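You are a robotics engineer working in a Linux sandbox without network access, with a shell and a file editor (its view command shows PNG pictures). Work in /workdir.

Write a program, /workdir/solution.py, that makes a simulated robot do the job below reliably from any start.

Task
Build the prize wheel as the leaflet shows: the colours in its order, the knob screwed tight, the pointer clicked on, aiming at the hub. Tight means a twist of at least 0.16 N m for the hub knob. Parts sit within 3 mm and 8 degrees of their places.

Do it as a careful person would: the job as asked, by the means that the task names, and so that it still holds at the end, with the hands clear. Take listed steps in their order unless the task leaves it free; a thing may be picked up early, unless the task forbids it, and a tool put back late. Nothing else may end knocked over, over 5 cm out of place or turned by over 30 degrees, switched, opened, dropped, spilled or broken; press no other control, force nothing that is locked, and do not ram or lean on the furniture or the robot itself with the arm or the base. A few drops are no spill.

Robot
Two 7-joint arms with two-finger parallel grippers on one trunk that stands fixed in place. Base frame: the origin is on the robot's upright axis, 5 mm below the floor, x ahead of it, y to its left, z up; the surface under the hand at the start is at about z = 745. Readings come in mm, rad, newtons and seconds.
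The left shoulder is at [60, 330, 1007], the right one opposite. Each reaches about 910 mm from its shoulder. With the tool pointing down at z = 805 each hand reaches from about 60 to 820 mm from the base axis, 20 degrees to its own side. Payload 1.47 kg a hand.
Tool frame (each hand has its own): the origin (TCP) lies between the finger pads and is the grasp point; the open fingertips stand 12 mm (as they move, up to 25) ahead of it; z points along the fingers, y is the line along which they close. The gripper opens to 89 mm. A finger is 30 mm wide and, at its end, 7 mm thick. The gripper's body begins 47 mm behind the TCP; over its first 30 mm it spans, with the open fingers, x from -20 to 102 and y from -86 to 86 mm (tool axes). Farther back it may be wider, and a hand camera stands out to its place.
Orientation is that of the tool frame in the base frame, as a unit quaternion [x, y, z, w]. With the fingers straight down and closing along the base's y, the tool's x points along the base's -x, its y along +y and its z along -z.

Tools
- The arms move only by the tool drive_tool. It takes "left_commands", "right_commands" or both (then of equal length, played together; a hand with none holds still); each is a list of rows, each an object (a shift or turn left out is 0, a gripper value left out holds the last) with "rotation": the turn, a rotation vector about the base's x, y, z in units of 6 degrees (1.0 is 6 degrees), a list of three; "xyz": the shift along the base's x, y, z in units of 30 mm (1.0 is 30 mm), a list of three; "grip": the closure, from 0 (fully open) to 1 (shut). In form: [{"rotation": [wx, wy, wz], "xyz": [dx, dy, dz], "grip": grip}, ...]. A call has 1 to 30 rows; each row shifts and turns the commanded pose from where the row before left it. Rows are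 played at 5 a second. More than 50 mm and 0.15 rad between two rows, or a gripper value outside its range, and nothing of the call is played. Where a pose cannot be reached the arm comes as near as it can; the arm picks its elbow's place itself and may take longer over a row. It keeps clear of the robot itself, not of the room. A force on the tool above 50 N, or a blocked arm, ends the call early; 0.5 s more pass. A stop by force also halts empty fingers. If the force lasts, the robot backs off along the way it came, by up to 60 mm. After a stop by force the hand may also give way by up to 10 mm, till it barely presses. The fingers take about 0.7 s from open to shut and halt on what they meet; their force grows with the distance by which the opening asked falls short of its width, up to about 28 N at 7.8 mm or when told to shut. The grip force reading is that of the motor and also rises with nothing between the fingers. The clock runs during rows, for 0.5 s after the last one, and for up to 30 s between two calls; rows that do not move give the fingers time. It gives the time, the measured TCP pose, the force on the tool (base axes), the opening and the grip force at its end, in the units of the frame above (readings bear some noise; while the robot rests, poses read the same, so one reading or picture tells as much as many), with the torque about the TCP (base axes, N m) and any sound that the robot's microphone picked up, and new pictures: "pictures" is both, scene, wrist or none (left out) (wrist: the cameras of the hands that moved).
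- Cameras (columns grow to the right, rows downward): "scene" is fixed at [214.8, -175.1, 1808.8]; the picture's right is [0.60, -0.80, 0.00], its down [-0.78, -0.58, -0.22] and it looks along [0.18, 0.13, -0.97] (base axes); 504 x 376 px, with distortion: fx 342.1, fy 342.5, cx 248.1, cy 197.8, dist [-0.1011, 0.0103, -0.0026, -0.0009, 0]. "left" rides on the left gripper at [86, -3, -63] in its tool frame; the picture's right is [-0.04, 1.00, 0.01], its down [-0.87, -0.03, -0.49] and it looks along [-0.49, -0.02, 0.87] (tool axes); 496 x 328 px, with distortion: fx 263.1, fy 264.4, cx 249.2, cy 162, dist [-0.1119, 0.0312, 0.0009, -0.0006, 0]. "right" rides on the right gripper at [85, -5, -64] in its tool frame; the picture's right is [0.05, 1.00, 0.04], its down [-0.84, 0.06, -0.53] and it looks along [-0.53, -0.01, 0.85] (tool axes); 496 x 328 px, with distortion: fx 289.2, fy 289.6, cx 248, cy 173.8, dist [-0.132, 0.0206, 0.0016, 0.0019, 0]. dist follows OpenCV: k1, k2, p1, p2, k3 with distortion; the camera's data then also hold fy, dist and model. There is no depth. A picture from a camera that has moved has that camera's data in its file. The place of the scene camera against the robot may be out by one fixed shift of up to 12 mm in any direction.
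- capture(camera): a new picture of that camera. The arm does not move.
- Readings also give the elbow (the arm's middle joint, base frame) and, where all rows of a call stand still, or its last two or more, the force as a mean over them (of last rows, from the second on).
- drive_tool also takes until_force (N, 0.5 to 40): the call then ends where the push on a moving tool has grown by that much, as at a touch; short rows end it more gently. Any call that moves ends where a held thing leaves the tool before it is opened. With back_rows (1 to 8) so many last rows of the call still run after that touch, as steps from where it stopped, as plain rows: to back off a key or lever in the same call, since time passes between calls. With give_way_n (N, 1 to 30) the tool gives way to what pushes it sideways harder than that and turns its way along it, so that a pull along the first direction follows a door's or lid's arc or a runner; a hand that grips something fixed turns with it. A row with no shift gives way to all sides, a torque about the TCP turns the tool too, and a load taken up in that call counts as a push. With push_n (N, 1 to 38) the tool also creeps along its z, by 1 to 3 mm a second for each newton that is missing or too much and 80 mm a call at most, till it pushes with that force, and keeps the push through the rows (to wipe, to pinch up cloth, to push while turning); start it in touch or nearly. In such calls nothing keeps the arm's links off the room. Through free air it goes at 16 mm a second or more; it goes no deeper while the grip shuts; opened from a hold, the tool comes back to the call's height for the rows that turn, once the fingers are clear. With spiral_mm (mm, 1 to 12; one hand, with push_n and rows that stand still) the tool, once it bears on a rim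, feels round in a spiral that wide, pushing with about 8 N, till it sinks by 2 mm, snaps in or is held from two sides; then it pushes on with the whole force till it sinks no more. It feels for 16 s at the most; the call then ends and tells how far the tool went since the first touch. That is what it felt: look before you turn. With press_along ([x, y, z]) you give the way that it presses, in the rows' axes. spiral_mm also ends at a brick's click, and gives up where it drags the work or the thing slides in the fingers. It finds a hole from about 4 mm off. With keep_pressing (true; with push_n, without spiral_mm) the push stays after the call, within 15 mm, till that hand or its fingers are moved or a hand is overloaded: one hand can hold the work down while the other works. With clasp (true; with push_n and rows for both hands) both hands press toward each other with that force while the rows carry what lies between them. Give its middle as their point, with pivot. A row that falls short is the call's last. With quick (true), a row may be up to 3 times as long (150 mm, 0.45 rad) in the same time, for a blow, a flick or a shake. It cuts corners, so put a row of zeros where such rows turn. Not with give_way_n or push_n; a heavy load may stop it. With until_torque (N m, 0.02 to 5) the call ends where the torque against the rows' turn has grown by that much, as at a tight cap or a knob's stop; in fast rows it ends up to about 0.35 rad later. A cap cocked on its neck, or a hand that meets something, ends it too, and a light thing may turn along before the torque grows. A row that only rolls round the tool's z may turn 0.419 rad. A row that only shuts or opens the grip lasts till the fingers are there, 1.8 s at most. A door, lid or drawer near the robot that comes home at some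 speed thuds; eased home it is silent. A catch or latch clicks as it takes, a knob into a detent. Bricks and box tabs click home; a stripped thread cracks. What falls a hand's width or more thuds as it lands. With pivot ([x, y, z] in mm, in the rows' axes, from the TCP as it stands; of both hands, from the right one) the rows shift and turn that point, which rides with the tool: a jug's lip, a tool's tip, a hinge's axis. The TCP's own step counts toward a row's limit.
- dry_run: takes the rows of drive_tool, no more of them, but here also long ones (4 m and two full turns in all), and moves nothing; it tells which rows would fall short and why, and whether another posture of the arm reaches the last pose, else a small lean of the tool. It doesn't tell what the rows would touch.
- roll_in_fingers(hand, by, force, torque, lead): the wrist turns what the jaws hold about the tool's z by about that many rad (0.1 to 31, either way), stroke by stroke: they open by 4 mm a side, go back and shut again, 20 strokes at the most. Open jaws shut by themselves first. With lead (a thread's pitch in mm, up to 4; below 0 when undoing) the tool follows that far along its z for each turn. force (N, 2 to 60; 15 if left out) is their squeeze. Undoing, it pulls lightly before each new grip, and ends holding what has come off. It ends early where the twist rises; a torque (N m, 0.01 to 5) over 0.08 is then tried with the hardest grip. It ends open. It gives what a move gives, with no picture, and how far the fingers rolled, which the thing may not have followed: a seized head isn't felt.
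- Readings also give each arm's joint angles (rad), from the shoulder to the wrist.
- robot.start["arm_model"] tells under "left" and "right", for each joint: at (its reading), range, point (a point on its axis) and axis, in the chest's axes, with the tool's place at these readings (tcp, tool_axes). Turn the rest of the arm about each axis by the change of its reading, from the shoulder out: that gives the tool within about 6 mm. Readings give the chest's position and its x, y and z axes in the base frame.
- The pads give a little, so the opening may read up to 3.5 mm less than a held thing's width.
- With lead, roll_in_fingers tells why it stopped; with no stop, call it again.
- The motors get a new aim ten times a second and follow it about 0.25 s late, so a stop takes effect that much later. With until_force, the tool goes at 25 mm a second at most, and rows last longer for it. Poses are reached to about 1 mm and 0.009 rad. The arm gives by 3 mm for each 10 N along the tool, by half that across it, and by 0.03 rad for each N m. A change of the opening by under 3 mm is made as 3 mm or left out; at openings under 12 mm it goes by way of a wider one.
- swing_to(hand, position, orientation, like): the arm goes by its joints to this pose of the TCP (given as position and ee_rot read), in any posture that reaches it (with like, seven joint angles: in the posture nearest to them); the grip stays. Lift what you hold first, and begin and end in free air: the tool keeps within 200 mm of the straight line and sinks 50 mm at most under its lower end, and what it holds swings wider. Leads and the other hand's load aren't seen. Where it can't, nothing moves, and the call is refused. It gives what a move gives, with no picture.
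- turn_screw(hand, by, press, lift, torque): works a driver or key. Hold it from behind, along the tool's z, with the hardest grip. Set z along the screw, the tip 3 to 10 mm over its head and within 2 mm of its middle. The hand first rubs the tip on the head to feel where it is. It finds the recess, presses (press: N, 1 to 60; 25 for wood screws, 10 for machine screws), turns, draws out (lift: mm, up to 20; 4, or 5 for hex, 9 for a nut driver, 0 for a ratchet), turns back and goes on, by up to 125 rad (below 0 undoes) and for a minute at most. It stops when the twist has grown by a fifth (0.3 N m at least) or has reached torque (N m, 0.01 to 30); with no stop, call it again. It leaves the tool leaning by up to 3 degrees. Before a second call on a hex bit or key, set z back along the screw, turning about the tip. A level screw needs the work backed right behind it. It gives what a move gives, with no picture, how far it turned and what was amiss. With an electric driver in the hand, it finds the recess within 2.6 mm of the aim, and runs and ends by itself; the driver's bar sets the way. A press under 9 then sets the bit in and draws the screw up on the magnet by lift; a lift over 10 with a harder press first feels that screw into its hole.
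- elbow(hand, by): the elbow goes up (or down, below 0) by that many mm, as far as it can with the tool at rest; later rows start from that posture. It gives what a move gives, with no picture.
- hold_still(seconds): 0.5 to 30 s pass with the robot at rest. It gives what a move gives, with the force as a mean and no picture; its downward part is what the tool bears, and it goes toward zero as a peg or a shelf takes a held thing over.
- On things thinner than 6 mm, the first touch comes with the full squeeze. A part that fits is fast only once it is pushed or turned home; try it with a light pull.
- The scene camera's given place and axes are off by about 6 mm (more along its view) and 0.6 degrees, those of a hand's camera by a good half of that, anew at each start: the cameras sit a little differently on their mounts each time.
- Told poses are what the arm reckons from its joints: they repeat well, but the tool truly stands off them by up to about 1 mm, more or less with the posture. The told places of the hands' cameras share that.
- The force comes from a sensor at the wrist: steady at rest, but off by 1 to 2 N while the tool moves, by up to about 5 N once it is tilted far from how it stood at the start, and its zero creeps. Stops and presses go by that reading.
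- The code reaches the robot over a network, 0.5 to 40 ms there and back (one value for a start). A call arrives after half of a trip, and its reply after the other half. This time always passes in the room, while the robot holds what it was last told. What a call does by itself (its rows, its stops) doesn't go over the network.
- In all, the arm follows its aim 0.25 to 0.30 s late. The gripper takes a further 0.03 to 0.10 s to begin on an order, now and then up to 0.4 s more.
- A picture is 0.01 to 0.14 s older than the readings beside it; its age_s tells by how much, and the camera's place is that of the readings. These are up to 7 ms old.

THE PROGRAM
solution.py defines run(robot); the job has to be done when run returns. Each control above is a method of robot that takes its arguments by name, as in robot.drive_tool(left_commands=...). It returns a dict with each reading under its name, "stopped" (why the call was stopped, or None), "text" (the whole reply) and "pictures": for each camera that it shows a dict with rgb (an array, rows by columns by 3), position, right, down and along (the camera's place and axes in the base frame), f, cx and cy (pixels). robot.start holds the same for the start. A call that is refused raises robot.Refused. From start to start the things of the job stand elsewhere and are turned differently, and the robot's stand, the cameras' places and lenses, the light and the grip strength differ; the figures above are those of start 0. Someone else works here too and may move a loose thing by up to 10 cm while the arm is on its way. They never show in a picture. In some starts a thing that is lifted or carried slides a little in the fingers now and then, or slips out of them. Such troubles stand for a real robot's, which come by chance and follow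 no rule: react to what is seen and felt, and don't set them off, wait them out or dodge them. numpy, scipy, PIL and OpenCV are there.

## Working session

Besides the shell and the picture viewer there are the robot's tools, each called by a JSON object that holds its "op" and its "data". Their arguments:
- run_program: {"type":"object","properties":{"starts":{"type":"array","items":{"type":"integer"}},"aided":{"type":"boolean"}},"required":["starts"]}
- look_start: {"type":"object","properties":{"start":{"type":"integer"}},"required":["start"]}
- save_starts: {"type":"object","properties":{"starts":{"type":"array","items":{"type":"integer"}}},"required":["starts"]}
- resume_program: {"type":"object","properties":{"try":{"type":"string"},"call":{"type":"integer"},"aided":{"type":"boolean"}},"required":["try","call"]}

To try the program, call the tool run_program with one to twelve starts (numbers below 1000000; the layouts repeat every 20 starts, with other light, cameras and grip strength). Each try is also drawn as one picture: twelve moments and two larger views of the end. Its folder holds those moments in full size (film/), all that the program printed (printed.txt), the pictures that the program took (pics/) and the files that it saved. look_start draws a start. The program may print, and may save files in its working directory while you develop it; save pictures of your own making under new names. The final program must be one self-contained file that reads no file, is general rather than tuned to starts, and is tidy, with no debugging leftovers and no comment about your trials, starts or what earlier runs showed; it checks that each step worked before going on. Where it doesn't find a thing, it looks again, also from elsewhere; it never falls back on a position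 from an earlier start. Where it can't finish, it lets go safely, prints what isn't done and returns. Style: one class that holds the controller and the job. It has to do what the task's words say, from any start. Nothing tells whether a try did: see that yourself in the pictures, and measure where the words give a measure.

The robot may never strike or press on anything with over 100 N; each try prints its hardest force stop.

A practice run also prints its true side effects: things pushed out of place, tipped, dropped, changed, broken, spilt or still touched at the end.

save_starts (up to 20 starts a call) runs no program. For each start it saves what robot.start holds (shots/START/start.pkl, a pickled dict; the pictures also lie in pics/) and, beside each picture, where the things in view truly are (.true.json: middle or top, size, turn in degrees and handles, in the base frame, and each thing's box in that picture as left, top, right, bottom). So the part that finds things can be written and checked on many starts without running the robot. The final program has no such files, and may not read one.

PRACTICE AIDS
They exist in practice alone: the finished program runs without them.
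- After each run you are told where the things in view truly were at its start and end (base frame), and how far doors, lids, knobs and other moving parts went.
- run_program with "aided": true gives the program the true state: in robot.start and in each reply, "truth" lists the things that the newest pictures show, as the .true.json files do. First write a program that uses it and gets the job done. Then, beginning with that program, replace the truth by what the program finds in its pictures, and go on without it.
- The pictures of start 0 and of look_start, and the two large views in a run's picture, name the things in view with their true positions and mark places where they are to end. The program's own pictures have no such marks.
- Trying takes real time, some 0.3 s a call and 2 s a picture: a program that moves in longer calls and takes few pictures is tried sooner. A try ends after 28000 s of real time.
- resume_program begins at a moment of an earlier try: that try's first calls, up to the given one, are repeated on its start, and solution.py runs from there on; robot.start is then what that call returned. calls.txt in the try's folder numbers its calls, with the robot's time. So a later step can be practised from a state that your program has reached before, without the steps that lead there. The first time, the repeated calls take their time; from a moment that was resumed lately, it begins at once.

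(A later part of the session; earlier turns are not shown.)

{"op": "resume_program", "data": {"try": "007_start3", "call": 44, "aided": true}}

```text
start 3: the program ran to its end; ended at 246 s after 38 calls; force stops 0; side effects: the hand isn't clear of prize wheel; picture: runs/008_start3/film.png
truly, at the start (base frame, mm): wheel stand middle [402.0, 121.0, 794.0], turned 4.0 degrees; bearing ring middle [563.0, 429.0, 764.0], turned -46.0 degrees; wheel disc middle [394.0, 348.0, 773.0], turned -63.0 degrees; blue prize wedge middle [265.0, -40.0, 769.0], turned 72.0 degrees; purple prize wedge middle [550.0, -99.0, 771.0], turned 73.0 degrees; yellow prize wedge middle [298.0, -275.0, 761.0], turned -7.0 degrees; orange prize wedge middle [603.0, -173.0, 765.0], turned -178.0 degrees; green prize wedge middle [419.0, -262.0, 766.0], turned -44.0 degrees; red prize wedge middle [411.0, -70.0, 771.0], turned -41.0 degrees; hub knob middle [526.0, 317.0, 769.0], turned 99.0 degrees; wheel pointer middle [547.0, 230.0, 767.0], turned 86.0 degrees; wheel parts board middle [427.0, 106.0, 753.0], turned -91.0 degrees; wheel leaflet middle [744.0, 176.0, 873.0], turned -94.0 degrees
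truly, at the end (base frame, mm): wheel stand middle [401.0, 122.0, 794.0], turned 2.0 degrees; wheel disc middle [402.0, 95.0, 802.0], turned -65.0 degrees; blue prize wedge middle [265.0, -40.0, 768.0], turned 73.0 degrees; purple prize wedge middle [550.0, -99.0, 771.0], turned 73.0 degrees; yellow prize wedge middle [298.0, -275.0, 761.0], turned -7.0 degrees; orange prize wedge middle [603.0, -173.0, 765.0], turned -178.0 degrees; green prize wedge middle [419.0, -263.0, 766.0], turned -45.0 degrees; red prize wedge middle [411.0, -69.0, 771.0], turned -41.0 degrees; hub knob middle [402.0, 96.0, 830.0], turned 80.0 degrees; wheel pointer middle [547.0, 230.0, 767.0], turned 86.0 degrees; wheel parts board middle [427.0, 106.0, 753.0], turned -91.0 degrees; wheel leaflet middle [744.0, 176.0, 873.0], turned -94.0 degrees; grinder parts board middle [404.0, -44.0, 433.0], turned -91.0 degrees
[ 0.   0.1 -0.1] [0. 0. 0.]
[0, 0.3, 0] (0, 0, 0) -> [ 0.  -0.1  0. ] [0. 0. 0.]
[0, 0.3, 0] (0, 0, 0) -> [-0.8  0.7 -0.1] [0. 0. 0.]
[0, 0, -5] (0, 0, 0) -> [ 0.3  0.2 -5.3] [0. 0. 0.]
[0, 0, -5] (0, 0, 0) -> [ 0.   0.3 -4.4] [-0.  -0.   0.1]
[0, 0, -5] (0, 0, 0) -> [-0.1 -0.5 -5.4] [ 0.   0.  -0.1]
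[0, 0, -0.5] (0, 0, 0) -> [0.  0.1 0.1] [0. 0. 0.]
    [('hub knob', [463.0, 346.0, 769.0], 99.0, 0, [758.0, 779.0])]
grip t 68.8 [462.9, 346.3, 786.7] [ 0.1 -0.5 90.2] F [0.1, 0.2, 0.3] M [-0.03, 0.01, 0.0] w 28.7 27.7 []
lift t 70.0 [463.0, 345.7, 900.3] [-0.5  0.3 89.9] F [0.1, 0.5, 0.1] M [-0.07, 0.03, 0.0] w 28.7 28.0 []
 t 75.1 [404.0, 95.2, 863.3] [   0.5   -0.  -159.8] F [-0.1, 0.2, 0.2] M [-0.02, -0.02, 0.0] w 28.7 27.6 []
knob down t 76.8 [404.5, 95.2, 855.6] [   0.5   -0.  -159.8] F [0.5, -0.3, 0.3] M [-0.01, 0.03, 0.01] w 28.7 27.6 ['stopped in row 6 (left hand): the force on the tool changed by as much as was asked; the commanded pose now li']
    [('hub knob', [404.0, 95.0, 837.0], -151.0, 0, [827.0, 848.0])]
roll t 96.7 [401.6, 95.0, 855.3] [ 0.  -0.3 19.7] F [-0.1, 0.1, 0.2] M [-0.02, -0.02, 0.0] w 43.5 0.0 ['fingers rolled: 6.283', 'strokes: 3']
    [('hub knob', [402.0, 95.0, 836.0], -153.0, 0, [825.0, 847.0]), ('wheel disc', [402.0, 95.0, 802.0], -65.0, 0, [787.0, 818.0]), ('wheel stand', [401.0, 121.0, 794.0], 3.0, 0, [758.0, 830.0])]
roll t 159.9 [402.6, 94.2, 853.9] [-0.1 -0.1 -0.3] F [0.1, 0.3, 0.5] M [-0.05, 0.02, 0.0] w 43.2 0.2 ['fingers rolled: 16.057', 'strokes: 6']
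    [('hub knob', [402.0, 95.0, 833.0], 4.0, 0, [822.0, 844.0]), ('wheel disc', [402.0, 95.0, 802.0], -65.0, 0, [787.0, 818.0]), ('wheel stand', [401.0, 122.0, 794.0], 3.0, 0, [758.0, 830.0])]
roll t 223.0 [403.6, 95.2, 853.0] [  0.1   0.1 -12.7] F [0.2, 0.5, 0.4] M [-0.07, 0.03, 0.0] w 42.0 0.1 ['fingers rolled: 15.917', 'strokes: 6']
    [('hub knob', [402.0, 96.0, 830.0], 167.0, 0, [819.0, 841.0]), ('wheel disc', [402.0, 95.0, 802.0], -65.0, 0, [787.0, 818.0]), ('wheel stand', [401.0, 122.0, 794.0], 2.0, 0, [758.0, 830.0])]
roll t 246.2 [402.2, 95.3, 852.6] [ -0.2  -0.2 144.3] F [0.0, 0.7, 0.3] M [-0.09, 0.0, 0.0] w 41.7 0.1 ['fingers rolled: 1.03', 'strokes: 3', 'stopped: the twist at the wrist rose to the torque asked for']
    [('hub knob', [402.0, 96.0, 830.0], 80.0, 0, [819.0, 840.0]), ('wheel disc', [402.0, 95.0, 802.0], -65.0, 0, [787.0, 818.0]), ('wheel stand', [401.0, 122.0, 794.0], 2.0, 0, [758.0, 830.0])]
the twist at the wrist rose to the torque asked for
```

```bash
cd /workdir
mkdir -p src; cat > dev/v0.py <<'E'
import numpy as np, cv2, pickle
from types import SimpleNamespace as Record
from scipy.spatial import ConvexHull
from scipy.spatial.transform import Rotation
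inv=np.linalg.inv
def frame(at=(0,0,0),turn=(0,0,0)):
    T=np.eye(4); T[:3,:3]=Rotation.from_rotvec(turn).as_matrix(); T[:3,3]=at; return T
def apply(T,p): return np.asarray(p)@T[:3,:3].T+T[:3,3]
def lathe(profile,at=(0,0),n=32):
    a=np.arange(n)*2*np.pi/n
    return np.array([[at[0]+r*np.cos(t),at[1]+r*np.sin(t),z] for r,z in profile for t in a])
def prism(poly,z0,z1): return np.array([[x,y,z] for x,y in poly for z in (z0,z1)],float)
def shape(solids,marks=(),gap=2.0):
    rows=[];planes=[]
    def add(a,b,n1,n2,k):
        L=np.linalg.norm(b-a); m=max(1,int(round(L/gap)))
        for t in (np.arange(m)+.5)/m: rows.append(np.r_[a+t*(b-a),(b-a)/L,n1,n2,k,L/m])
    for k,pts in enumerate(solids):
        h=ConvexHull(pts); planes.append(np.unique(h.equations.round(6),axis=0))
        for i,nb in enumerate(h.neighbors):
            for c,j in enumerate(nb):
                if j>i and h.equations[i,:3]@h.equations[j,:3]<1-1e-6:
                    a,b=pts[np.delete(h.simplices[i],c)]; add(a,b,h.equations[i,:3],h.equations[j,:3],k)
    for k,pts in enumerate(marks):
        for a,b in zip(pts,np.roll(pts,-1,0)): add(a,b,[0,0,1],[0,0,1],-1-k)
    r=np.array(rows)
    return Record(at=r[:,:3],along=r[:,3:6],n1=r[:,6:9],n2=r[:,9:12],solid=r[:,12].astype(int),length=r[:,13],planes=planes,
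                  sharp=((r[:,6:9]*r[:,9:12]).sum(1)<0.85)|(r[:,12]<0))
def hidden(planes,pts,eye,grow=-0.15):
    out=np.zeros(len(pts),bool)
    for e in planes:
        a=pts@e[:,:3].T+e[:,3]-grow; b=e[:,:3]@eye+e[:,3]-grow
        d=a-b
        t=a/np.where(abs(d)<1e-9,1e-9,d)
        out|=np.where(d>=0,t,0).max(1).clip(0)<np.where(d<0,t,1).min(1).clip(max=1)
    return out
def mkview(p,hand,tool=None,w=88.7):
    T=np.eye(4); T[:3,:3]=Rotation.from_matrix(np.array([p['right'],p['down'],p['along']]).T).as_matrix(); T[:3,3]=p['position']
    return Record(hand=hand,told=T,f=np.array([p['f'],p['fy']]),c=np.array([p['cx'],p['cy']]),dist=np.array(p['dist']),rgb=p['rgb'],
                  img=cv2.GaussianBlur(p['rgb'].astype(np.float32),(0,0),0.6),tool=tool,width=w)
def pix(v,q):
    x,y=q[...,0]/q[...,2],q[...,1]/q[...,2]; r=x*x+y*y; k1,k2,p1,p2,k3=v.dist
    g=1+r*(k1+r*(k2+r*k3))
    uv=np.stack([x*g+2*p1*x*y+p2*(r+2*x*x),y*g+p1*(r+2*y*y)+2*p2*x*y],-1)*v.f+v.c
    uv[(q[...,2]<5)|(r>3)]=-99
    return uv
def sample(img,uv):
    uv=uv.astype(np.float32); return cv2.remap(img,uv[...,0],uv[...,1],cv2.INTER_LINEAR,borderMode=cv2.BORDER_REPLICATE)
def visible(sh,M,v,cam,occ=()):
    eye=apply(inv(M),cam[:3,3]); d=eye-sh.at
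    f1=(sh.n1*d).sum(1)>0; f2=(sh.n2*d).sum(1)>0
    i=np.flatnonzero((f1^f2)|(f1&f2&sh.sharp))
    uv=pix(v,apply(inv(cam)@M,sh.at[i])); i=i[(uv>3).all(1)&(uv<np.array(v.rgb.shape[1::-1])-4).all(1)]
    i=i[~hidden(sh.planes,sh.at[i],eye)]
    for pl,O,g in occ: i=i[~hidden(pl,apply(inv(O)@M,sh.at[i]),apply(inv(O),cam[:3,3]),g)]
    return i
def measure(sh,i,M,v,cam,reach):
    A=inv(cam)@M; q=apply(A,sh.at[i]); uv=pix(v,q)
    J=np.stack([(pix(v,q+e*.01)-uv)/.01 for e in np.eye(3)],-1)
    t=np.einsum('nij,nj->ni',J,sh.along[i]@A[:3,:3].T); t/=np.linalg.norm(t,axis=1)[:,None]; n=t[:,::-1]*[1,-1]
    s=np.arange(-reach-1,reach+1.01,.5)
    line=uv[:,None]+s[None,:,None]*n[:,None]
    prof=sum(sample(v.img,line+k*t[:,None]) for k in (-1.5,0,1.5))/3
    g=np.linalg.norm(prof[:,2:]-prof[:,:-2],axis=2); s=s[2:-2]
    l,m,r=g[:,:-2],g[:,1:-1],g[:,2:]
    sc=np.where((m>=l)&(m>r),np.sqrt(m)*np.exp(-.5*(s/reach*1.3)**2),0); k=sc.argmax(1); a=np.arange(len(k))
    l,m,r=l[a,k],m[a,k],r[a,k]
    off=s[k]+.25*(l-r)/np.minimum(l-2*m+r,-1e-6)
    w=np.clip((m-2.5)/5,0,1)*(sc[a,k]>0)
    return q,np.einsum('ni,nij->nj',n,J),np.where(w>0,off,0),w,uv,n
E
cat > dev/geo.py <<'E'
import sys,glob,os; sys.path.insert(0,'/workdir/dev')
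from v0 import *
np.set_printoptions(precision=2,suppress=True,linewidth=170)
exec(open('/workdir/dev/shapes0.py').read())
D='/workdir/runs/006_start3/'
def load(f):
    p,T,(P,R)=pickle.load(open(f,'rb')); t=np.eye(4); t[:3,:3]=R; t[:3,3]=P
    v=mkview(p,'right' if 'right' in f or 'fing' in f else 'left',t); v.name=os.path.basename(f); return v,T
names=dict(stand='wheel stand',disc='wheel disc',ring='bearing ring',knob='hub knob',pointer='wheel pointer',red='red prize wedge')
off=dict(stand=26,pointer=-10.5,red=0)
objs=[];V=[]
for k,n in names.items():
    vs=[]
    for f in sorted(glob.glob(D+k+'_*.pkl')):
        v,T=load(f); v.id=len(V); V.append(v); vs.append(v)
    t=T[n]; M=frame(t['centre'][:2]+[758],[0,0,np.radians(t['yaw'])])@frame([0,-off.get(k,0),0])
    if k=='red': M=M@frame([0,-50,0])
    objs.append(Record(k=k,sh=SH['wedge' if k=='red' else k],M=M,M0=M.copy(),vs=vs))
fix={'left':np.eye(4),'right':np.eye(4)}
if os.path.exists('tmp/fix.pkl'):
    fix,Ms=pickle.load(open('tmp/fix.pkl','rb'))
    for o,M in zip(objs,Ms): o.M=M
FB=[shape([prism([(-17,s*42),(17,s*42),(17,s*62),(-17,s*62)],-60,14)]).planes[0] for s in (1,-1)]
ve=np.zeros((len(V),3))
def cam(v): return frame(ve[v.id])@v.told@fix[v.hand]
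for reach in ([10,8,6,5,4] if not os.path.exists('tmp/fix.pkl') else [])+[3,3,2.5,2,2]:
    N=12+6*len(objs)+3*len(V); H=np.zeros((N,N)); b=np.zeros(N); G={}
    for oi,o in enumerate(objs):
        for v in o.vs:
            C=cam(v); i=visible(o.sh,o.M,v,C,[(FB,v.tool,0)]); q,g,e,w,uv,n=measure(o.sh,i,o.M,v,C,reach)
            v.dbg=(uv,n,e,w)
            w0=w; w=w/(1+(e/(reach*.25))**2)
            A=inv(C)@o.M; go=g@A[:3,:3]
            J=np.zeros((len(i),N)); h=6*(v.hand=='right')
            J[:,h:h+3]=-g; J[:,h+3:h+6]=-np.cross(q,g)
            J[:,12+6*oi:15+6*oi]=go; J[:,15+6*oi:18+6*oi]=np.cross(o.sh.at[i],go)
            k=12+6*len(objs)+3*v.id; J[:,k:k+3]=-g@C[:3,:3].T
            w=w*min(1,150/len(i)); H+=J.T@(J*w[:,None]); b+=J.T@(w*e)
            for j,gg,ee,ww in zip(i,go,e,w0):
                p=o.sh.at[j]; c=CEN.get((o.k,o.sh.solid[j]),(0,0)); t=o.sh.along[j]
                if c is None:
                    nn=o.sh.n1[j]+o.sh.n2[j]; u=np.r_[nn[:2],0]; u/=np.linalg.norm(u)+1e-9
                    key=(o.k,int(o.sh.solid[j]),'dir%d'%(round(np.degrees(np.arctan2(u[1],abs(u[0])))/30)*30),'side' if abs(t[2])>.3 else '%.0f'%p[2])
                else:
                    u=np.r_[p[:2]-c,0]; r=np.linalg.norm(u); u/=r
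                    key=(o.k,int(o.sh.solid[j]),'r%.0f'%r,'side' if abs(t[2])>.1 else '%.1f'%p[2])
                G.setdefault(key,[]).append([gg@u,gg[2],ee,ww])
    pr=np.zeros(N); x0=np.zeros(N)
    for h,k in (('left',0),('right',6)): pr[k:k+6]=[3,3,3,.006,.006,.006]; x0[k:k+6]=np.r_[fix[h][:3,3],Rotation.from_matrix(fix[h][:3,:3]).as_rotvec()]
    for oi,o in enumerate(objs):
        d=inv(o.M0)@o.M; pr[12+6*oi:18+6*oi]=[3,3,.02,.0005,.0005,.05]; x0[12+6*oi:18+6*oi]=np.r_[d[:3,3],Rotation.from_matrix(d[:3,:3]).as_rotvec()]
    pr[12+6*len(objs):]=.25; x0[12+6*len(objs):]=ve.ravel()
    x=np.linalg.solve(H+np.diag(pr**-2.),b-x0/pr**2)
    for h,k in (('left',0),('right',6)): fix[h]=fix[h]@frame(x[k:k+3],x[k+3:k+6])
    for oi,o in enumerate(objs): o.M=o.M@frame(x[12+6*oi:15+6*oi],x[15+6*oi:18+6*oi])
    ve+=x[12+6*len(objs):].reshape(-1,3)
pickle.dump((fix,[o.M for o in objs]),open('tmp/fix.pkl','wb'))
for h in fix: print(h,fix[h][:3,3],Rotation.from_matrix(fix[h][:3,:3]).as_rotvec(degrees=True))
print('view err',ve.std(0),[(o.k,(inv(o.M0)@o.M)[:2,3]) for o in objs])
last=None
for key in sorted(G):
    a=np.array(G[key]); w=a[:,3].copy()
    if len(a)<8: continue
    for _ in range(6):
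        x=np.linalg.solve((a[:,:2]*w[:,None]).T@a[:,:2]+np.eye(2),(a[:,:2]*w[:,None]).T@a[:,2]); r=a[:,2]-a[:,:2]@x; w=a[:,3]/(1+(r/.5)**2)
    if key[:2]!=last: print('\n',key[:2],end=' '); last=key[:2]
    print('%s z%s: %+.1f %+.1f (%d%%)'%(key[2],key[3],x[0],x[1],100*w.mean()),end=' | ')
ims=[]
for o in objs:
    for v in (o.vs[0],o.vs[-1] if o.k!='stand' else o.vs[5]):
        uv,n,e,w=v.dbg; lo=uv.min(0)-8; hi=uv.max(0)+8; z=min(480/(hi-lo)[0],400/(hi-lo)[1])
        im=cv2.warpAffine(v.rgb[:,:,::-1],np.array([[z,0,-z*lo[0]],[0,z,-z*lo[1]]]),(480,400),flags=cv2.INTER_CUBIC)
        im=(255*(im/255)**.7).astype(np.uint8)
        for p in (uv-lo)*z: cv2.circle(im,tuple(np.round(p).astype(int)),1,(255,255,0),-1)
        ims.append(im[::-1,::-1])
cv2.imwrite('tmp/a.png',np.vstack([np.hstack(ims[i:i+4]) for i in range(0,12,4)]))
E
cat > dev/shapes0.py <<'E'
def rot(poly,a): return np.array(poly)@np.array([[np.cos(a),np.sin(a)],[-np.sin(a),np.cos(a)]])
arc=[(82.5*np.sin(a),82.5*np.cos(a)) for a in np.linspace(-.5,.5,13)]
POST=(0,111)
SH=dict(
 stand=shape([lathe([(70,0),(70,12),(66,17)],n=96),prism([(-13,60),(13,60),(13,122),(-13,122)],0,9),lathe([(5,17),(5,60)],n=16),lathe([(4,60),(4,70.5),(2.8,72)],n=16),
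     lathe([(8,9),(8,45)],POST,24),lathe([(4,45),(4,56),(2.8,57)],POST,16)]),
 disc=shape([lathe([(88,0),(88,4)],n=96),lathe([(15.5,4),(15.5,31)])]+[prism(rot([(15,-1.2),(84,-1.2),(84,1.2),(15,1.2)],k*np.pi/3),4,10) for k in range(6)],
     [lathe([(5.5,31)],n=16),lathe([(88,10)],n=96),lathe([(84,10)],n=96)],gap=4),
 ring=shape([lathe([(16.2,0),(16.2,11.7)])],[lathe([(5.5,11.7)],n=16)]),
 knob=shape([lathe([(14.3,0),(14.3,15),(12,17.5),(8,19.8),(3,21)])]),
 pointer=shape([lathe([(8.6,0),(8.6,17)]),prism([(-5.5,-6),(5.5,-6),(0,-29)],8,14)]),
 wedge=shape([prism(arc+[(8,17.5),(-8,17.5)],0,9),lathe([(5,9),(5,25),(4,26)],(0,68),16)]))
CEN={('stand',1):None,('stand',4):POST,('stand',5):POST,('pointer',1):None,('red',0):None,('red',1):(0,68)}
CEN.update({('disc',k):None for k in range(2,8)})
E
rm -f tmp/fix.pkl; time python3 dev/geo.py
```

```text
left [ 2.59 -0.39 -1.56] [-0.45  0.53 -0.32]
right [-1.77 -1.52 -2.17] [-1.11 -0.8  -0.44]
view err [0.3 0.3 0.2] [('stand', array([ 0.8 , -0.36])), ('disc', array([-0.59, -0.36])), ('ring', array([-0.1 ,  0.23])), ('knob', array([-0.7 ,  0.04])), ('pointer', array([0.19, 1.39])), ('red', array([ 0.07, -1.36]))]

 ('disc', -3) r84 z10.0: +0.2 -0.0 (41%) | 
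 ('disc', -2) r88 z10.0: -0.2 +0.3 (40%) | 
 ('disc', -1) r5 z31.0: +0.0 -0.6 (31%) | 
 ('disc', 0) r88 z0.0: -0.4 -0.4 (31%) | r88 z4.0: +0.1 -0.3 (29%) | 
 ('disc', 1) r15 z31.0: -0.1 -0.0 (23%) | r15 z4.0: +0.0 +0.3 (37%) | r16 zside: +0.1 +0.0 (31%) | 
 ('disc', 2) dir-90 z10: -0.2 +0.5 (35%) | dir-90 z4: +0.8 +1.2 (33%) | dir90 z10: -0.2 -1.1 (64%) | dir90 z4: -0.0 -0.1 (47%) | 
 ('disc', 3) dir-30 z10: -0.2 -0.2 (49%) | dir-30 z4: -0.2 -0.2 (51%) | dir30 z10: +0.1 +0.7 (40%) | dir30 z4: +0.4 +0.3 (92%) | 
 ('disc', 4) dir-30 z10: +0.1 +0.5 (44%) | dir-30 z4: +0.4 +1.6 (58%) | dir30 z10: -0.1 -0.4 (55%) | dir30 z4: -0.1 -0.4 (70%) | 
 ('disc', 5) dir-90 z10: +0.0 +0.4 (45%) | dir-90 z4: -1.2 -0.7 (48%) | dir90 z10: -0.4 -1.1 (59%) | dir90 z4: -0.2 -0.4 (49%) | 
 ('disc', 6) dir-30 z10: +0.1 -0.0 (46%) | dir-30 z4: -0.2 -0.7 (44%) | dir30 z10: +0.1 -0.2 (52%) | dir30 z4: -0.1 +0.3 (87%) | 
 ('disc', 7) dir-30 z10: -0.1 +0.3 (40%) | dir-30 z4: -0.0 -0.5 (44%) | dir30 z10: +0.0 -0.4 (51%) | dir30 z4: +0.3 -0.3 (87%) | 
 ('knob', 0) r12 z17.5: -0.1 +0.4 (71%) | r13 zside: +0.0 +0.0 (70%) | r14 z0.0: +0.1 -0.2 (57%) | r14 z15.0: -0.0 +0.1 (37%) | r14 zside: +0.1 -0.0 (50%) | r8 z19.8: +0.2 +0.3 (83%) | 
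 ('pointer', 0) r9 z0.0: +0.2 -0.0 (21%) | r9 z17.0: +0.0 +0.0 (18%) | r9 zside: +0.1 -0.0 (11%) | 
 ('pointer', 1) dir0 z14: -0.3 -0.1 (33%) | dir0 z8: -0.5 +0.4 (15%) | 
 ('red', 0) dir-30 z0: -0.3 +0.0 (77%) | dir-30 z9: +0.4 +0.3 (33%) | dir-60 zside: -0.2 +0.0 (18%) | dir-90 z0: +0.7 -0.5 (63%) | dir-90 z9: +0.7 -0.5 (47%) | dir30 zside: -0.1 +0.0 (52%) | dir60 z9: +0.4 -0.6 (47%) | dir90 z9: -0.1 -0.1 (59%) | 
 ('red', 1) r4 z26.0: +0.0 +0.1 (30%) | r4 zside: -0.2 -0.2 (11%) | r5 z25.0: +0.1 +0.5 (18%) | r5 z9.0: -0.6 -0.3 (21%) | r5 zside: +0.2 -0.4 (29%) | 
 ('ring', -1) r5 z11.7: +0.2 -0.4 (43%) | 
 ('ring', 0) r16 z0.0: +0.2 +0.1 (59%) | r16 z11.7: -0.2 +0.1 (61%) | r16 zside: -0.0 +0.0 (41%) | 
 ('stand', 0) r66 z17.0: -0.3 -0.2 (25%) | r67 zside: -0.5 -0.4 (38%) | r68 zside: -0.4 -0.3 (38%) | r69 zside: -0.3 -0.3 (41%) | r70 z0.0: +0.2 +1.6 (47%) | r70 z12.0: +0.3 -0.6 (40%) | r70 zside: +0.3 +0.0 (48%) | 
 ('stand', 1) dir0 z0: -0.4 +0.3 (61%) | dir0 z9: +0.2 -0.0 (40%) | dir60 zside: +0.1 -0.0 (28%) | dir90 z9: +0.2 -0.1 (27%) | 
 ('stand', 2) r5 z17.0: +0.2 +0.6 (37%) | r5 z60.0: -0.2 -0.1 (34%) | r5 zside: +0.0 -0.0 (26%) | 
 ('stand', 3) r3 z72.0: +0.1 +0.0 (36%) | r3 zside: +0.0 +0.0 (50%) | r4 z60.0: +0.1 -0.2 (33%) | r4 z70.5: +0.0 +0.2 (34%) | r4 zside: -0.2 -0.0 (33%) | 
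 ('stand', 4) r8 z45.0: -0.2 -0.3 (27%) | r8 z9.0: -0.1 +0.8 (35%) | r8 zside: -0.1 -0.0 (38%) | 
 ('stand', 5) r3 z57.0: -0.1 -0.5 (28%) | r3 zside: +0.1 +0.1 (22%) | r4 z45.0: -0.2 -0.7 (33%) | r4 z56.0: -0.4 -0.4 (31%) | r4 zside: -0.1 +0.0 (45%) | 
real	0m2.730s
user	0m4.841s
sys	0m0.112s
```

View /workdir/tmp/a.png

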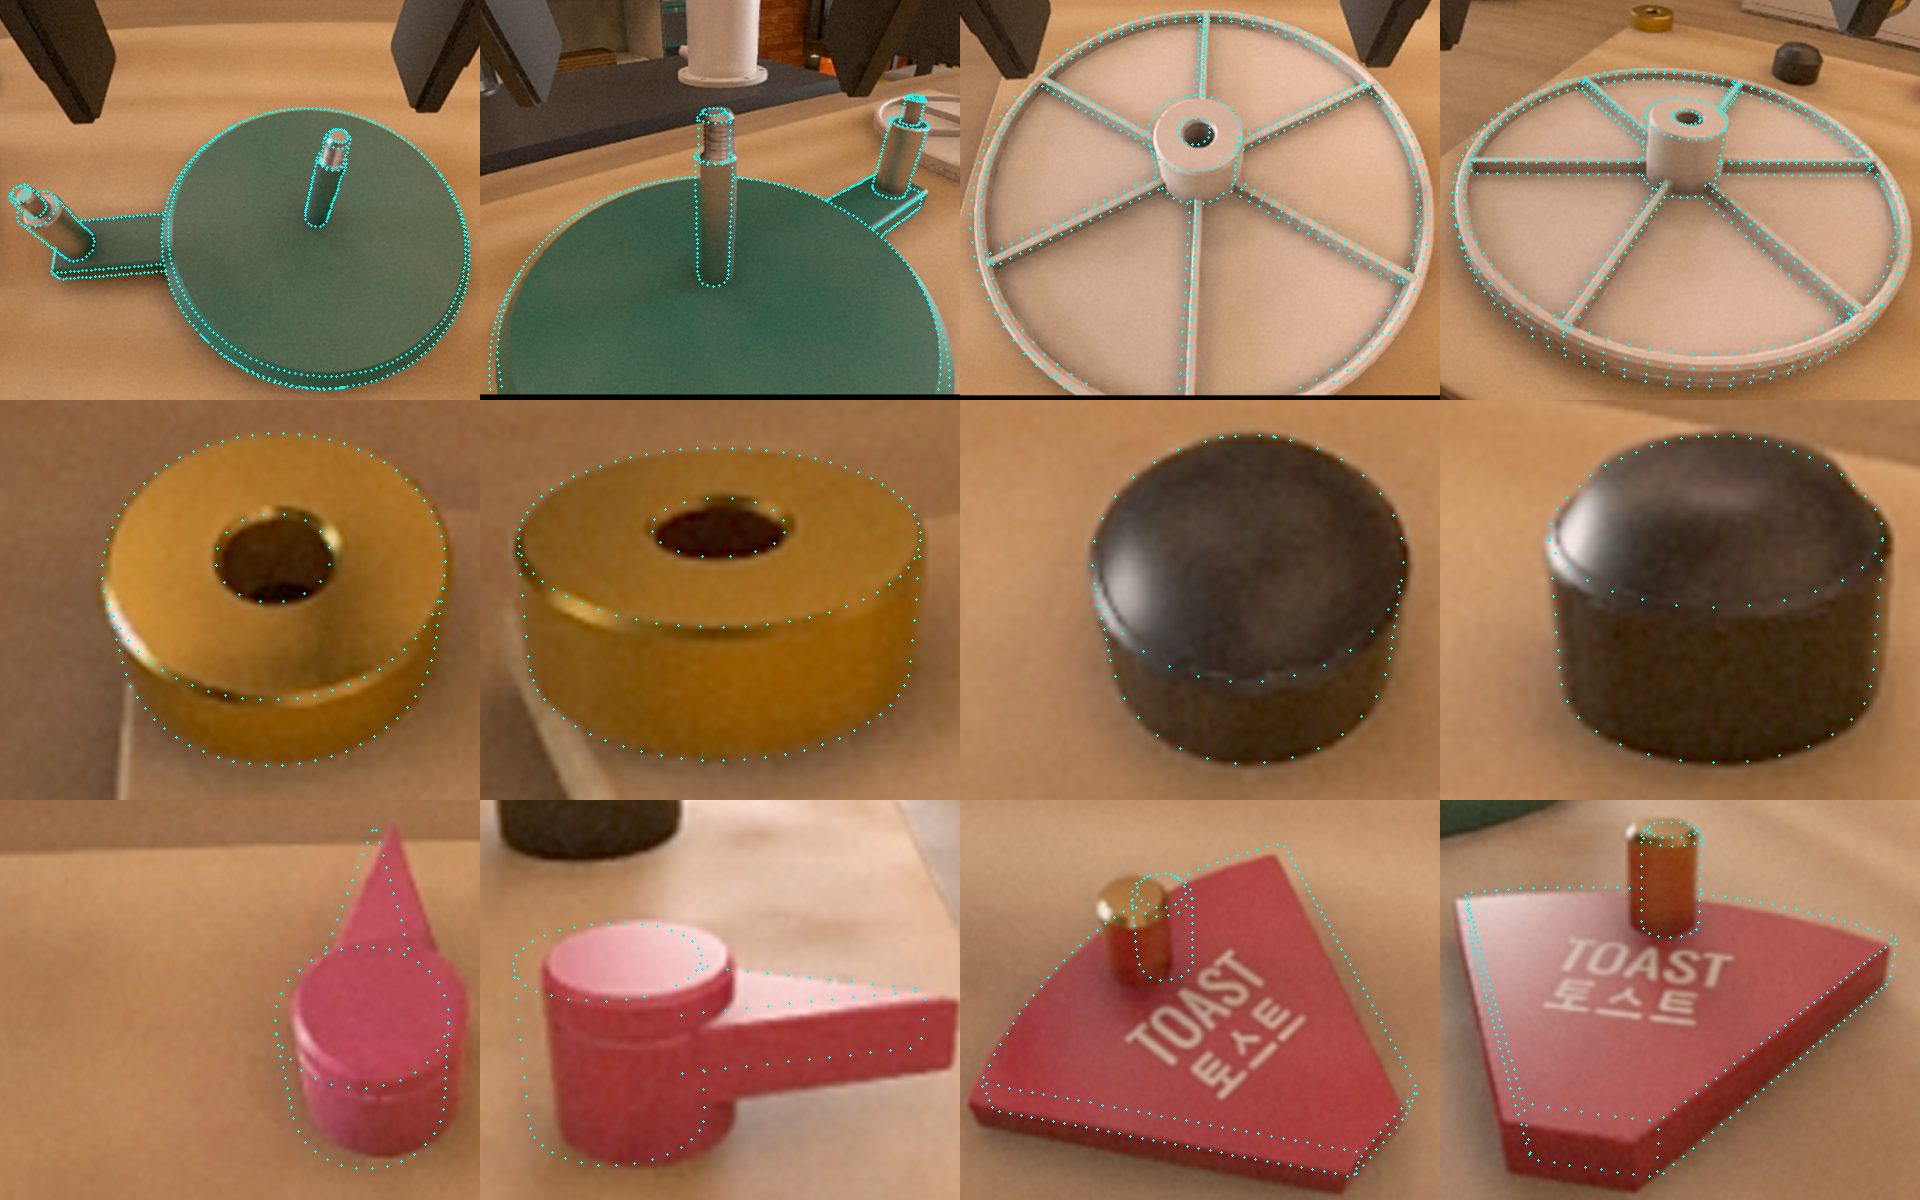

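```bash
cd /workdir; sed -i 's/np.sqrt(m)\*np.exp(-.5\*(s\/reach\*1.3)\*\*2)/m*np.exp(-.5*(s\/reach*1.6)**2)/' dev/v0.py
sed -i 's/\[10,8,6,5,4\]/[12,12,12,10,10,10,8,8,6,6,5,5,4,4]/; s/reach\*.25/reach*.35/; s/pr\[12+6\*len(objs):\]=.25/pr[12+6*len(objs):]=.15/' dev/geo.py
sed -i "s/^last=None/print([(v.name[:-4],ve[v.id].round(1).tolist()) for v in V if np.linalg.norm(ve[v.id])>.9]); last=None/; s/if len(a)<8: continue/if len(a)<8 or (key[0]=='disc' and key[1]>3): continue/" dev/geo.py
rm -f tmp/fix.pkl; python3 dev/geo.py
```

```text
left [ 2.63 -0.05 -1.25] [-0.38  0.76 -0.18]
right [-3.73  1.77 -1.03] [-0.42 -0.22 -0.49]
view err [0.11 0.13 0.13] [('stand', array([ 0.95, -0.29])), ('disc', array([-0.07,  0.02])), ('ring', array([-0.19,  0.27])), ('knob', array([-0.68,  0.06])), ('pointer', array([-0.68, -0.72])), ('red', array([-1.41, -0.56]))]
[]

 ('disc', -3) r84 z10.0: +0.4 -0.2 (74%) | 
 ('disc', -2) r88 z10.0: +0.4 +0.1 (67%) | 
 ('disc', -1) r5 z31.0: -0.2 -0.9 (66%) | 
 ('disc', 0) r88 z0.0: +0.1 +0.2 (46%) | r88 z4.0: +0.1 -0.7 (27%) | 
 ('disc', 1) r15 z31.0: -0.6 +0.2 (53%) | r15 z4.0: +0.0 +0.6 (56%) | r16 zside: +0.1 +0.0 (61%) | 
 ('disc', 2) dir-90 z10: +0.1 +0.4 (79%) | dir-90 z4: +0.6 +0.9 (59%) | dir90 z10: +0.2 +0.1 (74%) | dir90 z4: -0.2 +0.3 (81%) | 
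 ('disc', 3) dir-30 z10: +0.2 +0.3 (83%) | dir-30 z4: -0.1 -0.3 (83%) | dir30 z10: +0.3 +0.2 (86%) | dir30 z4: +0.1 +0.7 (92%) | 
 ('knob', 0) r12 z17.5: -0.0 +0.4 (71%) | r13 zside: +0.1 +0.1 (71%) | r14 z0.0: +0.2 +0.2 (72%) | r14 z15.0: +0.3 -0.2 (42%) | r14 zside: +0.2 -0.1 (58%) | r8 z19.8: +0.3 +0.4 (83%) | 
 ('pointer', 0) r9 z0.0: -0.0 +0.1 (78%) | r9 z17.0: +0.2 -0.2 (55%) | r9 zside: +0.1 +0.0 (59%) | 
 ('pointer', 1) dir0 z14: +0.2 -0.2 (54%) | dir0 z8: +0.5 -0.2 (14%) | 
 ('red', 0) dir-30 z0: -0.3 -0.3 (89%) | dir-30 z9: +0.1 -0.1 (82%) | dir-60 zside: +0.3 +0.0 (41%) | dir-90 z0: -0.2 -0.3 (84%) | dir-90 z9: -0.5 -0.7 (78%) | dir30 zside: +0.3 -0.0 (67%) | dir60 z9: -0.1 +0.1 (60%) | dir90 z9: -0.0 +0.1 (63%) | 
 ('red', 1) r4 z26.0: +0.3 +0.1 (30%) | r4 zside: +0.1 +0.1 (20%) | r5 z25.0: -0.5 +0.1 (21%) | r5 z9.0: +0.2 -0.3 (27%) | r5 zside: -0.8 +0.0 (34%) | 
 ('ring', -1) r5 z11.7: +0.0 -0.6 (53%) | 
 ('ring', 0) r16 z0.0: +0.1 +0.2 (65%) | r16 z11.7: -0.3 +0.1 (64%) | r16 zside: +0.1 +0.0 (42%) | 
 ('stand', 0) r66 z17.0: -1.1 +0.3 (29%) | r67 zside: -0.5 -0.4 (74%) | r68 zside: -0.5 -0.4 (73%) | r69 zside: -0.5 -0.4 (73%) | r70 z0.0: +0.1 +1.3 (66%) | r70 z12.0: +0.2 -0.8 (61%) | r70 zside: +0.3 -0.0 (56%) | 
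 ('stand', 1) dir0 z0: +0.1 +1.2 (49%) | dir0 z9: +0.1 +0.4 (47%) | dir60 zside: +0.0 -0.0 (49%) | dir90 z9: -0.3 +1.1 (48%) | 
 ('stand', 2) r5 z17.0: -0.1 +0.6 (59%) | r5 z60.0: -0.2 +0.1 (47%) | r5 zside: -0.1 -0.0 (52%) | 
 ('stand', 3) r3 z72.0: +0.1 +0.3 (50%) | r3 zside: +0.1 +0.1 (63%) | r4 z60.0: +0.6 +0.3 (40%) | r4 z70.5: -0.0 +0.2 (49%) | r4 zside: -0.2 +0.0 (39%) | 
 ('stand', 4) r8 z45.0: -0.2 -0.3 (27%) | r8 z9.0: -0.3 +0.3 (32%) | r8 zside: -0.1 -0.0 (28%) | 
 ('stand', 5) r3 z57.0: -0.1 -0.7 (33%) | r3 zside: -0.3 -0.3 (26%) | r4 z45.0: -0.1 -0.2 (23%) | r4 z56.0: -0.3 -0.5 (29%) | r4 zside: -0.1 +0.0 (31%) | 
```

```bash
cd /workdir; cat > dev/shapes0.py <<'E'
def rot(poly,a): return np.array(poly)@np.array([[np.cos(a),np.sin(a)],[-np.sin(a),np.cos(a)]])
import json
PAR=dict(
 stand=dict(R=70.2,z0=.8,z1=11.3,R2=64.7,z2=17.3,aw=13,al=122,ah=9.7,ar=4.9,az=60,tr=3.9,tz=71,cr=2.9,cz=72.2,py=110.5,pr=7,pz=45,nr=3.5,nz=56),
 disc=dict(R=88.2,fz=4.3,hr=15.5,hz=31,sw=1.4,sz=10.2,br=5.3,bz=30.3,Ri=84.4,rz=10),
 ring=dict(R=16.3,z=11.7,br=5.5,bz=11.2),
 knob=dict(R=14.5,z=15,r1=12,z1=17.9,z2=20.2,z3=21.3),
 pointer=dict(R=8.7,z=17,w=5.7,l=29,z0=7,z1=13.8),
 wedge=dict(R=82.5,a=.5,w=8,y=17.5,z=9,pr=4.5,pz=26,py=68))
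if os.path.exists('/workdir/tmp/par.json'): PAR=json.load(open('/workdir/tmp/par.json'))
def make(k,p):
    p=Record(**p)
    if k=='stand': return shape([lathe([(p.R,p.z0),(p.R,p.z1),(p.R2,p.z2)],n=96),prism([(-p.aw,60),(p.aw,60),(p.aw,p.al),(-p.aw,p.al)],p.z0,p.ah),lathe([(p.ar,p.z2),(p.ar,p.az)],n=16),lathe([(p.tr,p.az),(p.tr,p.tz),(p.cr,p.cz)],n=16),
     lathe([(p.pr,p.ah),(p.pr,p.pz)],(0,p.py),24),lathe([(p.nr,p.pz),(p.nr,p.nz-1),(p.nr-1,p.nz)],(0,p.py),16)])
    if k=='disc': return shape([lathe([(p.R,0),(p.R,p.fz)],n=96),lathe([(p.hr,p.fz),(p.hr,p.hz)])]+[prism(rot([(15,-p.sw),(84,-p.sw),(84,p.sw),(15,p.sw)],k*np.pi/3),p.fz,p.sz) for k in range(6)],
     [lathe([(p.br,p.bz)],n=16),lathe([(p.R,p.rz)],n=96),lathe([(p.Ri,p.rz)],n=96)],gap=4)
    if k=='ring': return shape([lathe([(p.R,0),(p.R,p.z)])],[lathe([(p.br,max(p.bz,p.z-.1))],n=16)])
    if k=='knob': return shape([lathe([(p.R,0),(p.R,p.z),(p.r1,p.z1),(8,p.z2),(3,p.z3)])])
    if k=='pointer': return shape([lathe([(p.R,0),(p.R,p.z)]),prism([(-p.w,-6),(p.w,-6),(0,-p.l)],p.z0,p.z1)])
    if k=='wedge': return shape([prism([(p.R*np.sin(a),p.R*np.cos(a)) for a in np.linspace(-p.a,p.a,13)]+[(p.w,p.y),(-p.w,p.y)],0,p.z),lathe([(p.pr,p.z),(p.pr,p.pz-.8),(p.pr-.8,p.pz)],(0,p.py),16)])
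SH={k:make(k,p) for k,p in PAR.items()}
POST=(0,PAR['stand']['py'])
CEN={('stand',1):None,('stand',4):POST,('stand',5):POST,('pointer',1):None,('red',0):None,('red',1):(0,68)}
CEN.update({('disc',k):None for k in range(2,8)})
E
python3 - <<'E'
s=open('/workdir/dev/geo.py').read()
a=s.index("for key in sorted(G):"); b=s.index("ims=[]")
s=s[:a]+'''
for o in objs:
    k='wedge' if o.k=='red' else o.k; P=PAR[k]
    def score(p):
        sh=make(k,p); tot=0
        for v in o.vs:
            C=cam(v); i=visible(sh,o.M,v,C,[(FB,v.tool,0)]); A=inv(C)@o.M
            uv=pix(v,apply(A,sh.at[i])); t=pix(v,apply(A,sh.at[i]+.01*sh.along[i]))-uv; t/=np.linalg.norm(t,axis=1)[:,None]; n=t[:,::-1]*[1,-1]
            g=np.linalg.norm(sample(v.img,(uv+.5*n)[None])-sample(v.img,(uv-.5*n)[None]),axis=2)[0]
            tot+=((np.sqrt(g)-2.5)*sh.length[i]).sum()
        return tot
    for n in P:
        if n=='bz': continue
        ds=np.array(eval(sys.argv[1]))*(0.012 if n=='a' else 1)
        P[n]=round(P[n]+ds[np.argmax([score({**P,n:P[n]+d}) for d in ds])],3)
    print(k,{a:float(b) for a,b in P.items()})
json.dump(PAR,open('tmp/par.json','w'))
'''+s[b:]
open('/workdir/dev/geo2.py','w').write(s)
E
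export OMP_NUM_THREADS=1; python3 dev/geo2.py "[0,-2,-1.5,-1,-.5,.5,1,1.5,2]" >/dev/null;  python3 dev/geo2.py "[0,-1,-.5,-.2,.2,.5,1]" >/dev/null; python3 dev/geo2.py "[0,-.3,-.1,.1,.3]" >/dev/null;python3 dev/geo2.py "[0,-.1,.1]"; python3 -c "
import cv2; i=cv2.imread('tmp/a.png'); cv2.imwrite('tmp/a.png',cv2.vconcat([i[:400],i[800:]]))"
```

```text
left [ 3.19  0.41 -1.59] [-0.18  0.55  0.05]
right [-2.94  2.37 -0.98] [-0.19 -0.52 -0.2 ]
view err [0.15 0.17 0.11] [('stand', array([ 0.76, -0.21])), ('disc', array([-0.01, -0.03])), ('ring', array([-0.14,  0.3 ])), ('knob', array([-0.44,  0.09])), ('pointer', array([-0.5 , -0.74])), ('red', array([-1.83, -0.44]))]
[]
stand {'R': 70.3, 'z0': 1.9, 'z1': 11.2, 'R2': 64.5, 'z2': 17.0, 'aw': 13.1, 'al': 122.5, 'ah': 10.1, 'ar': 4.9, 'az': 59.8, 'tr': 4.0, 'tz': 71.1, 'cr': 3.0, 'cz': 72.3, 'py': 109.6, 'pr': 7.9, 'pz': 43.7, 'nr': 3.8, 'nz': 56.2}
disc {'R': 88.8, 'fz': 5.7, 'hr': 15.7, 'hz': 30.4, 'sw': 1.5, 'sz': 10.5, 'br': 5.4, 'bz': 30.3, 'Ri': 84.7, 'rz': 9.9}
ring {'R': 16.0, 'z': 12.1, 'br': 6.2, 'bz': 11.2}
knob {'R': 14.7, 'z': 14.7, 'r1': 12.1, 'z1': 17.9, 'z2': 20.7, 'z3': 22.8}
pointer {'R': 8.8, 'z': 16.7, 'w': 6.6, 'l': 29.1, 'z0': 5.9, 'z1': 13.5}
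wedge {'R': 82.4, 'a': 0.501, 'w': 7.9, 'y': 17.5, 'z': 9.0, 'pr': 5.7, 'pz': 27.1, 'py': 70.9}
```

View /workdir/tmp/a.png

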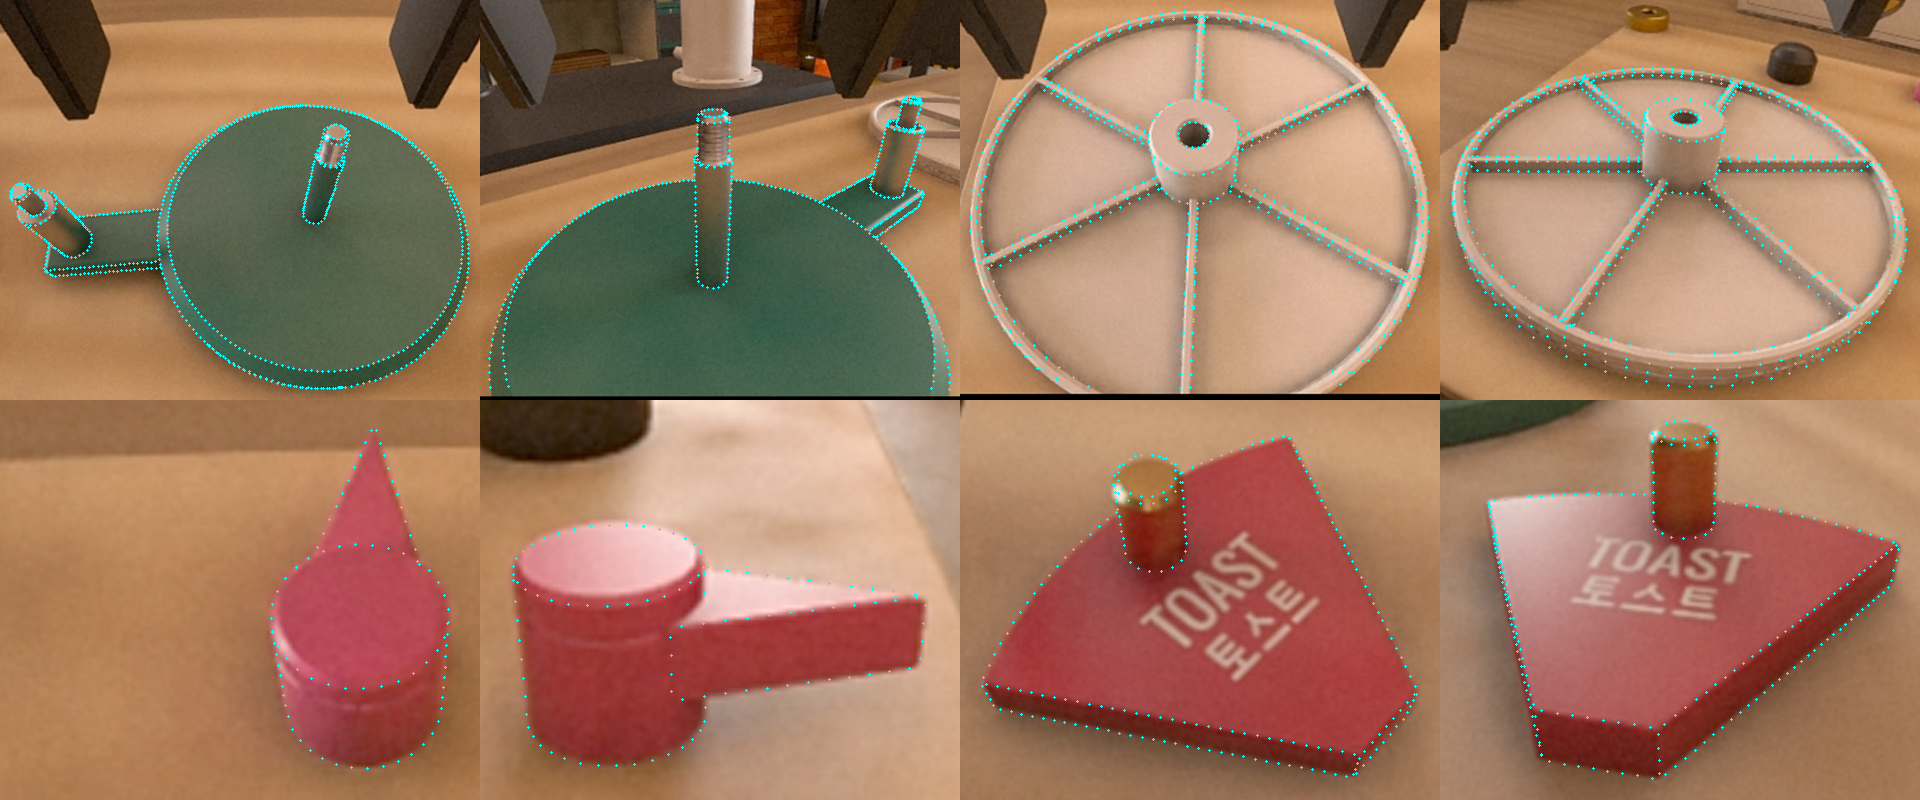

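```bash
cd /workdir; cat > tmp/lf.py <<'E'
import sys; sys.path.insert(0,'dev')
from v0 import *
fix,_=pickle.load(open('tmp/fix.pkl','rb'))
V=[mkview(pickle.load(open(f'runs/003_start3/leaf{i}.pkl','rb'))[0],'left') for i in range(7)]
sift=cv2.SIFT_create(); K=[sift.detectAndCompute(cv2.cvtColor(v.rgb,cv2.COLOR_RGB2GRAY),None) for v in V]
def ray(v,p):
    x=cv2.undistortPoints(np.array([[p]],float),np.array([[v.f[0],0,v.c[0]],[0,v.f[1],v.c[1]],[0,0,1]]),v.dist)[0,0]
    C=v.told@fix['left']; d=C[:3,:3]@np.r_[x,1]; return C[:3,3],d/np.linalg.norm(d)
P=[]
for a in range(7):
  for b in range(a):
    for m,n in cv2.BFMatcher().knnMatch(K[a][1],K[b][1],k=2):
        if m.distance>.7*n.distance: continue
        (o,d),(p,e)=ray(V[a],K[a][0][m.queryIdx].pt),ray(V[b],K[b][0][m.trainIdx].pt)
        t=np.linalg.lstsq(np.c_[d,-e],p-o,rcond=None)[0]; x,y=o+t[0]*d,p+t[1]*e
        if np.linalg.norm(x-y)<1 and 130<t[0]<400 and d@e<.95: P.append((x+y)/2)
P=np.array(P)
for th in (20,5,2,1.5):
    c=P.mean(0); n=np.linalg.svd(P-c)[2][2]; P=P[abs((P-c)@n)<th]
n*=np.sign(n[2]); print(len(P),c,n,np.degrees(np.arcsin(n[2])))
r=np.cross([0,0,1],n); r/=np.linalg.norm(r); up=np.cross(n,r)
o=c+((np.array([744,176,873])-c)@r)*r; o+=up*(748-o[2])/up[2]; print('foot',o,r,up)
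u,w=np.meshgrid(np.arange(-220,220,.5),np.arange(310,-10,-.5)); X=o+u[...,None]*r+w[...,None]*up
v=V[0]; im=sample(v.rgb,pix(v,apply(inv(v.told@fix['left']),X)))[:,:,::-1].copy()
for k in range(-200,201,50): cv2.putText(im,'|%d'%k,(2*(k+220)-1,636),0,.35,(0,255,255))
for k in range(0,301,50): cv2.putText(im,'_%d'%k,(0,2*(310-k)),0,.35,(0,255,255))
cv2.imwrite('tmp/a.png',im)
E
python3 tmp/lf.py
```

```text
1561 [723.69293093 183.27135415 875.97696783] [-0.86373013  0.06014776  0.50035239] 30.023316787748065
foot [649.50869595 182.58011161 748.        ] [-0.06946898 -0.99758411  0.        ] [ 0.4991436  -0.03475897  0.86582185]
```

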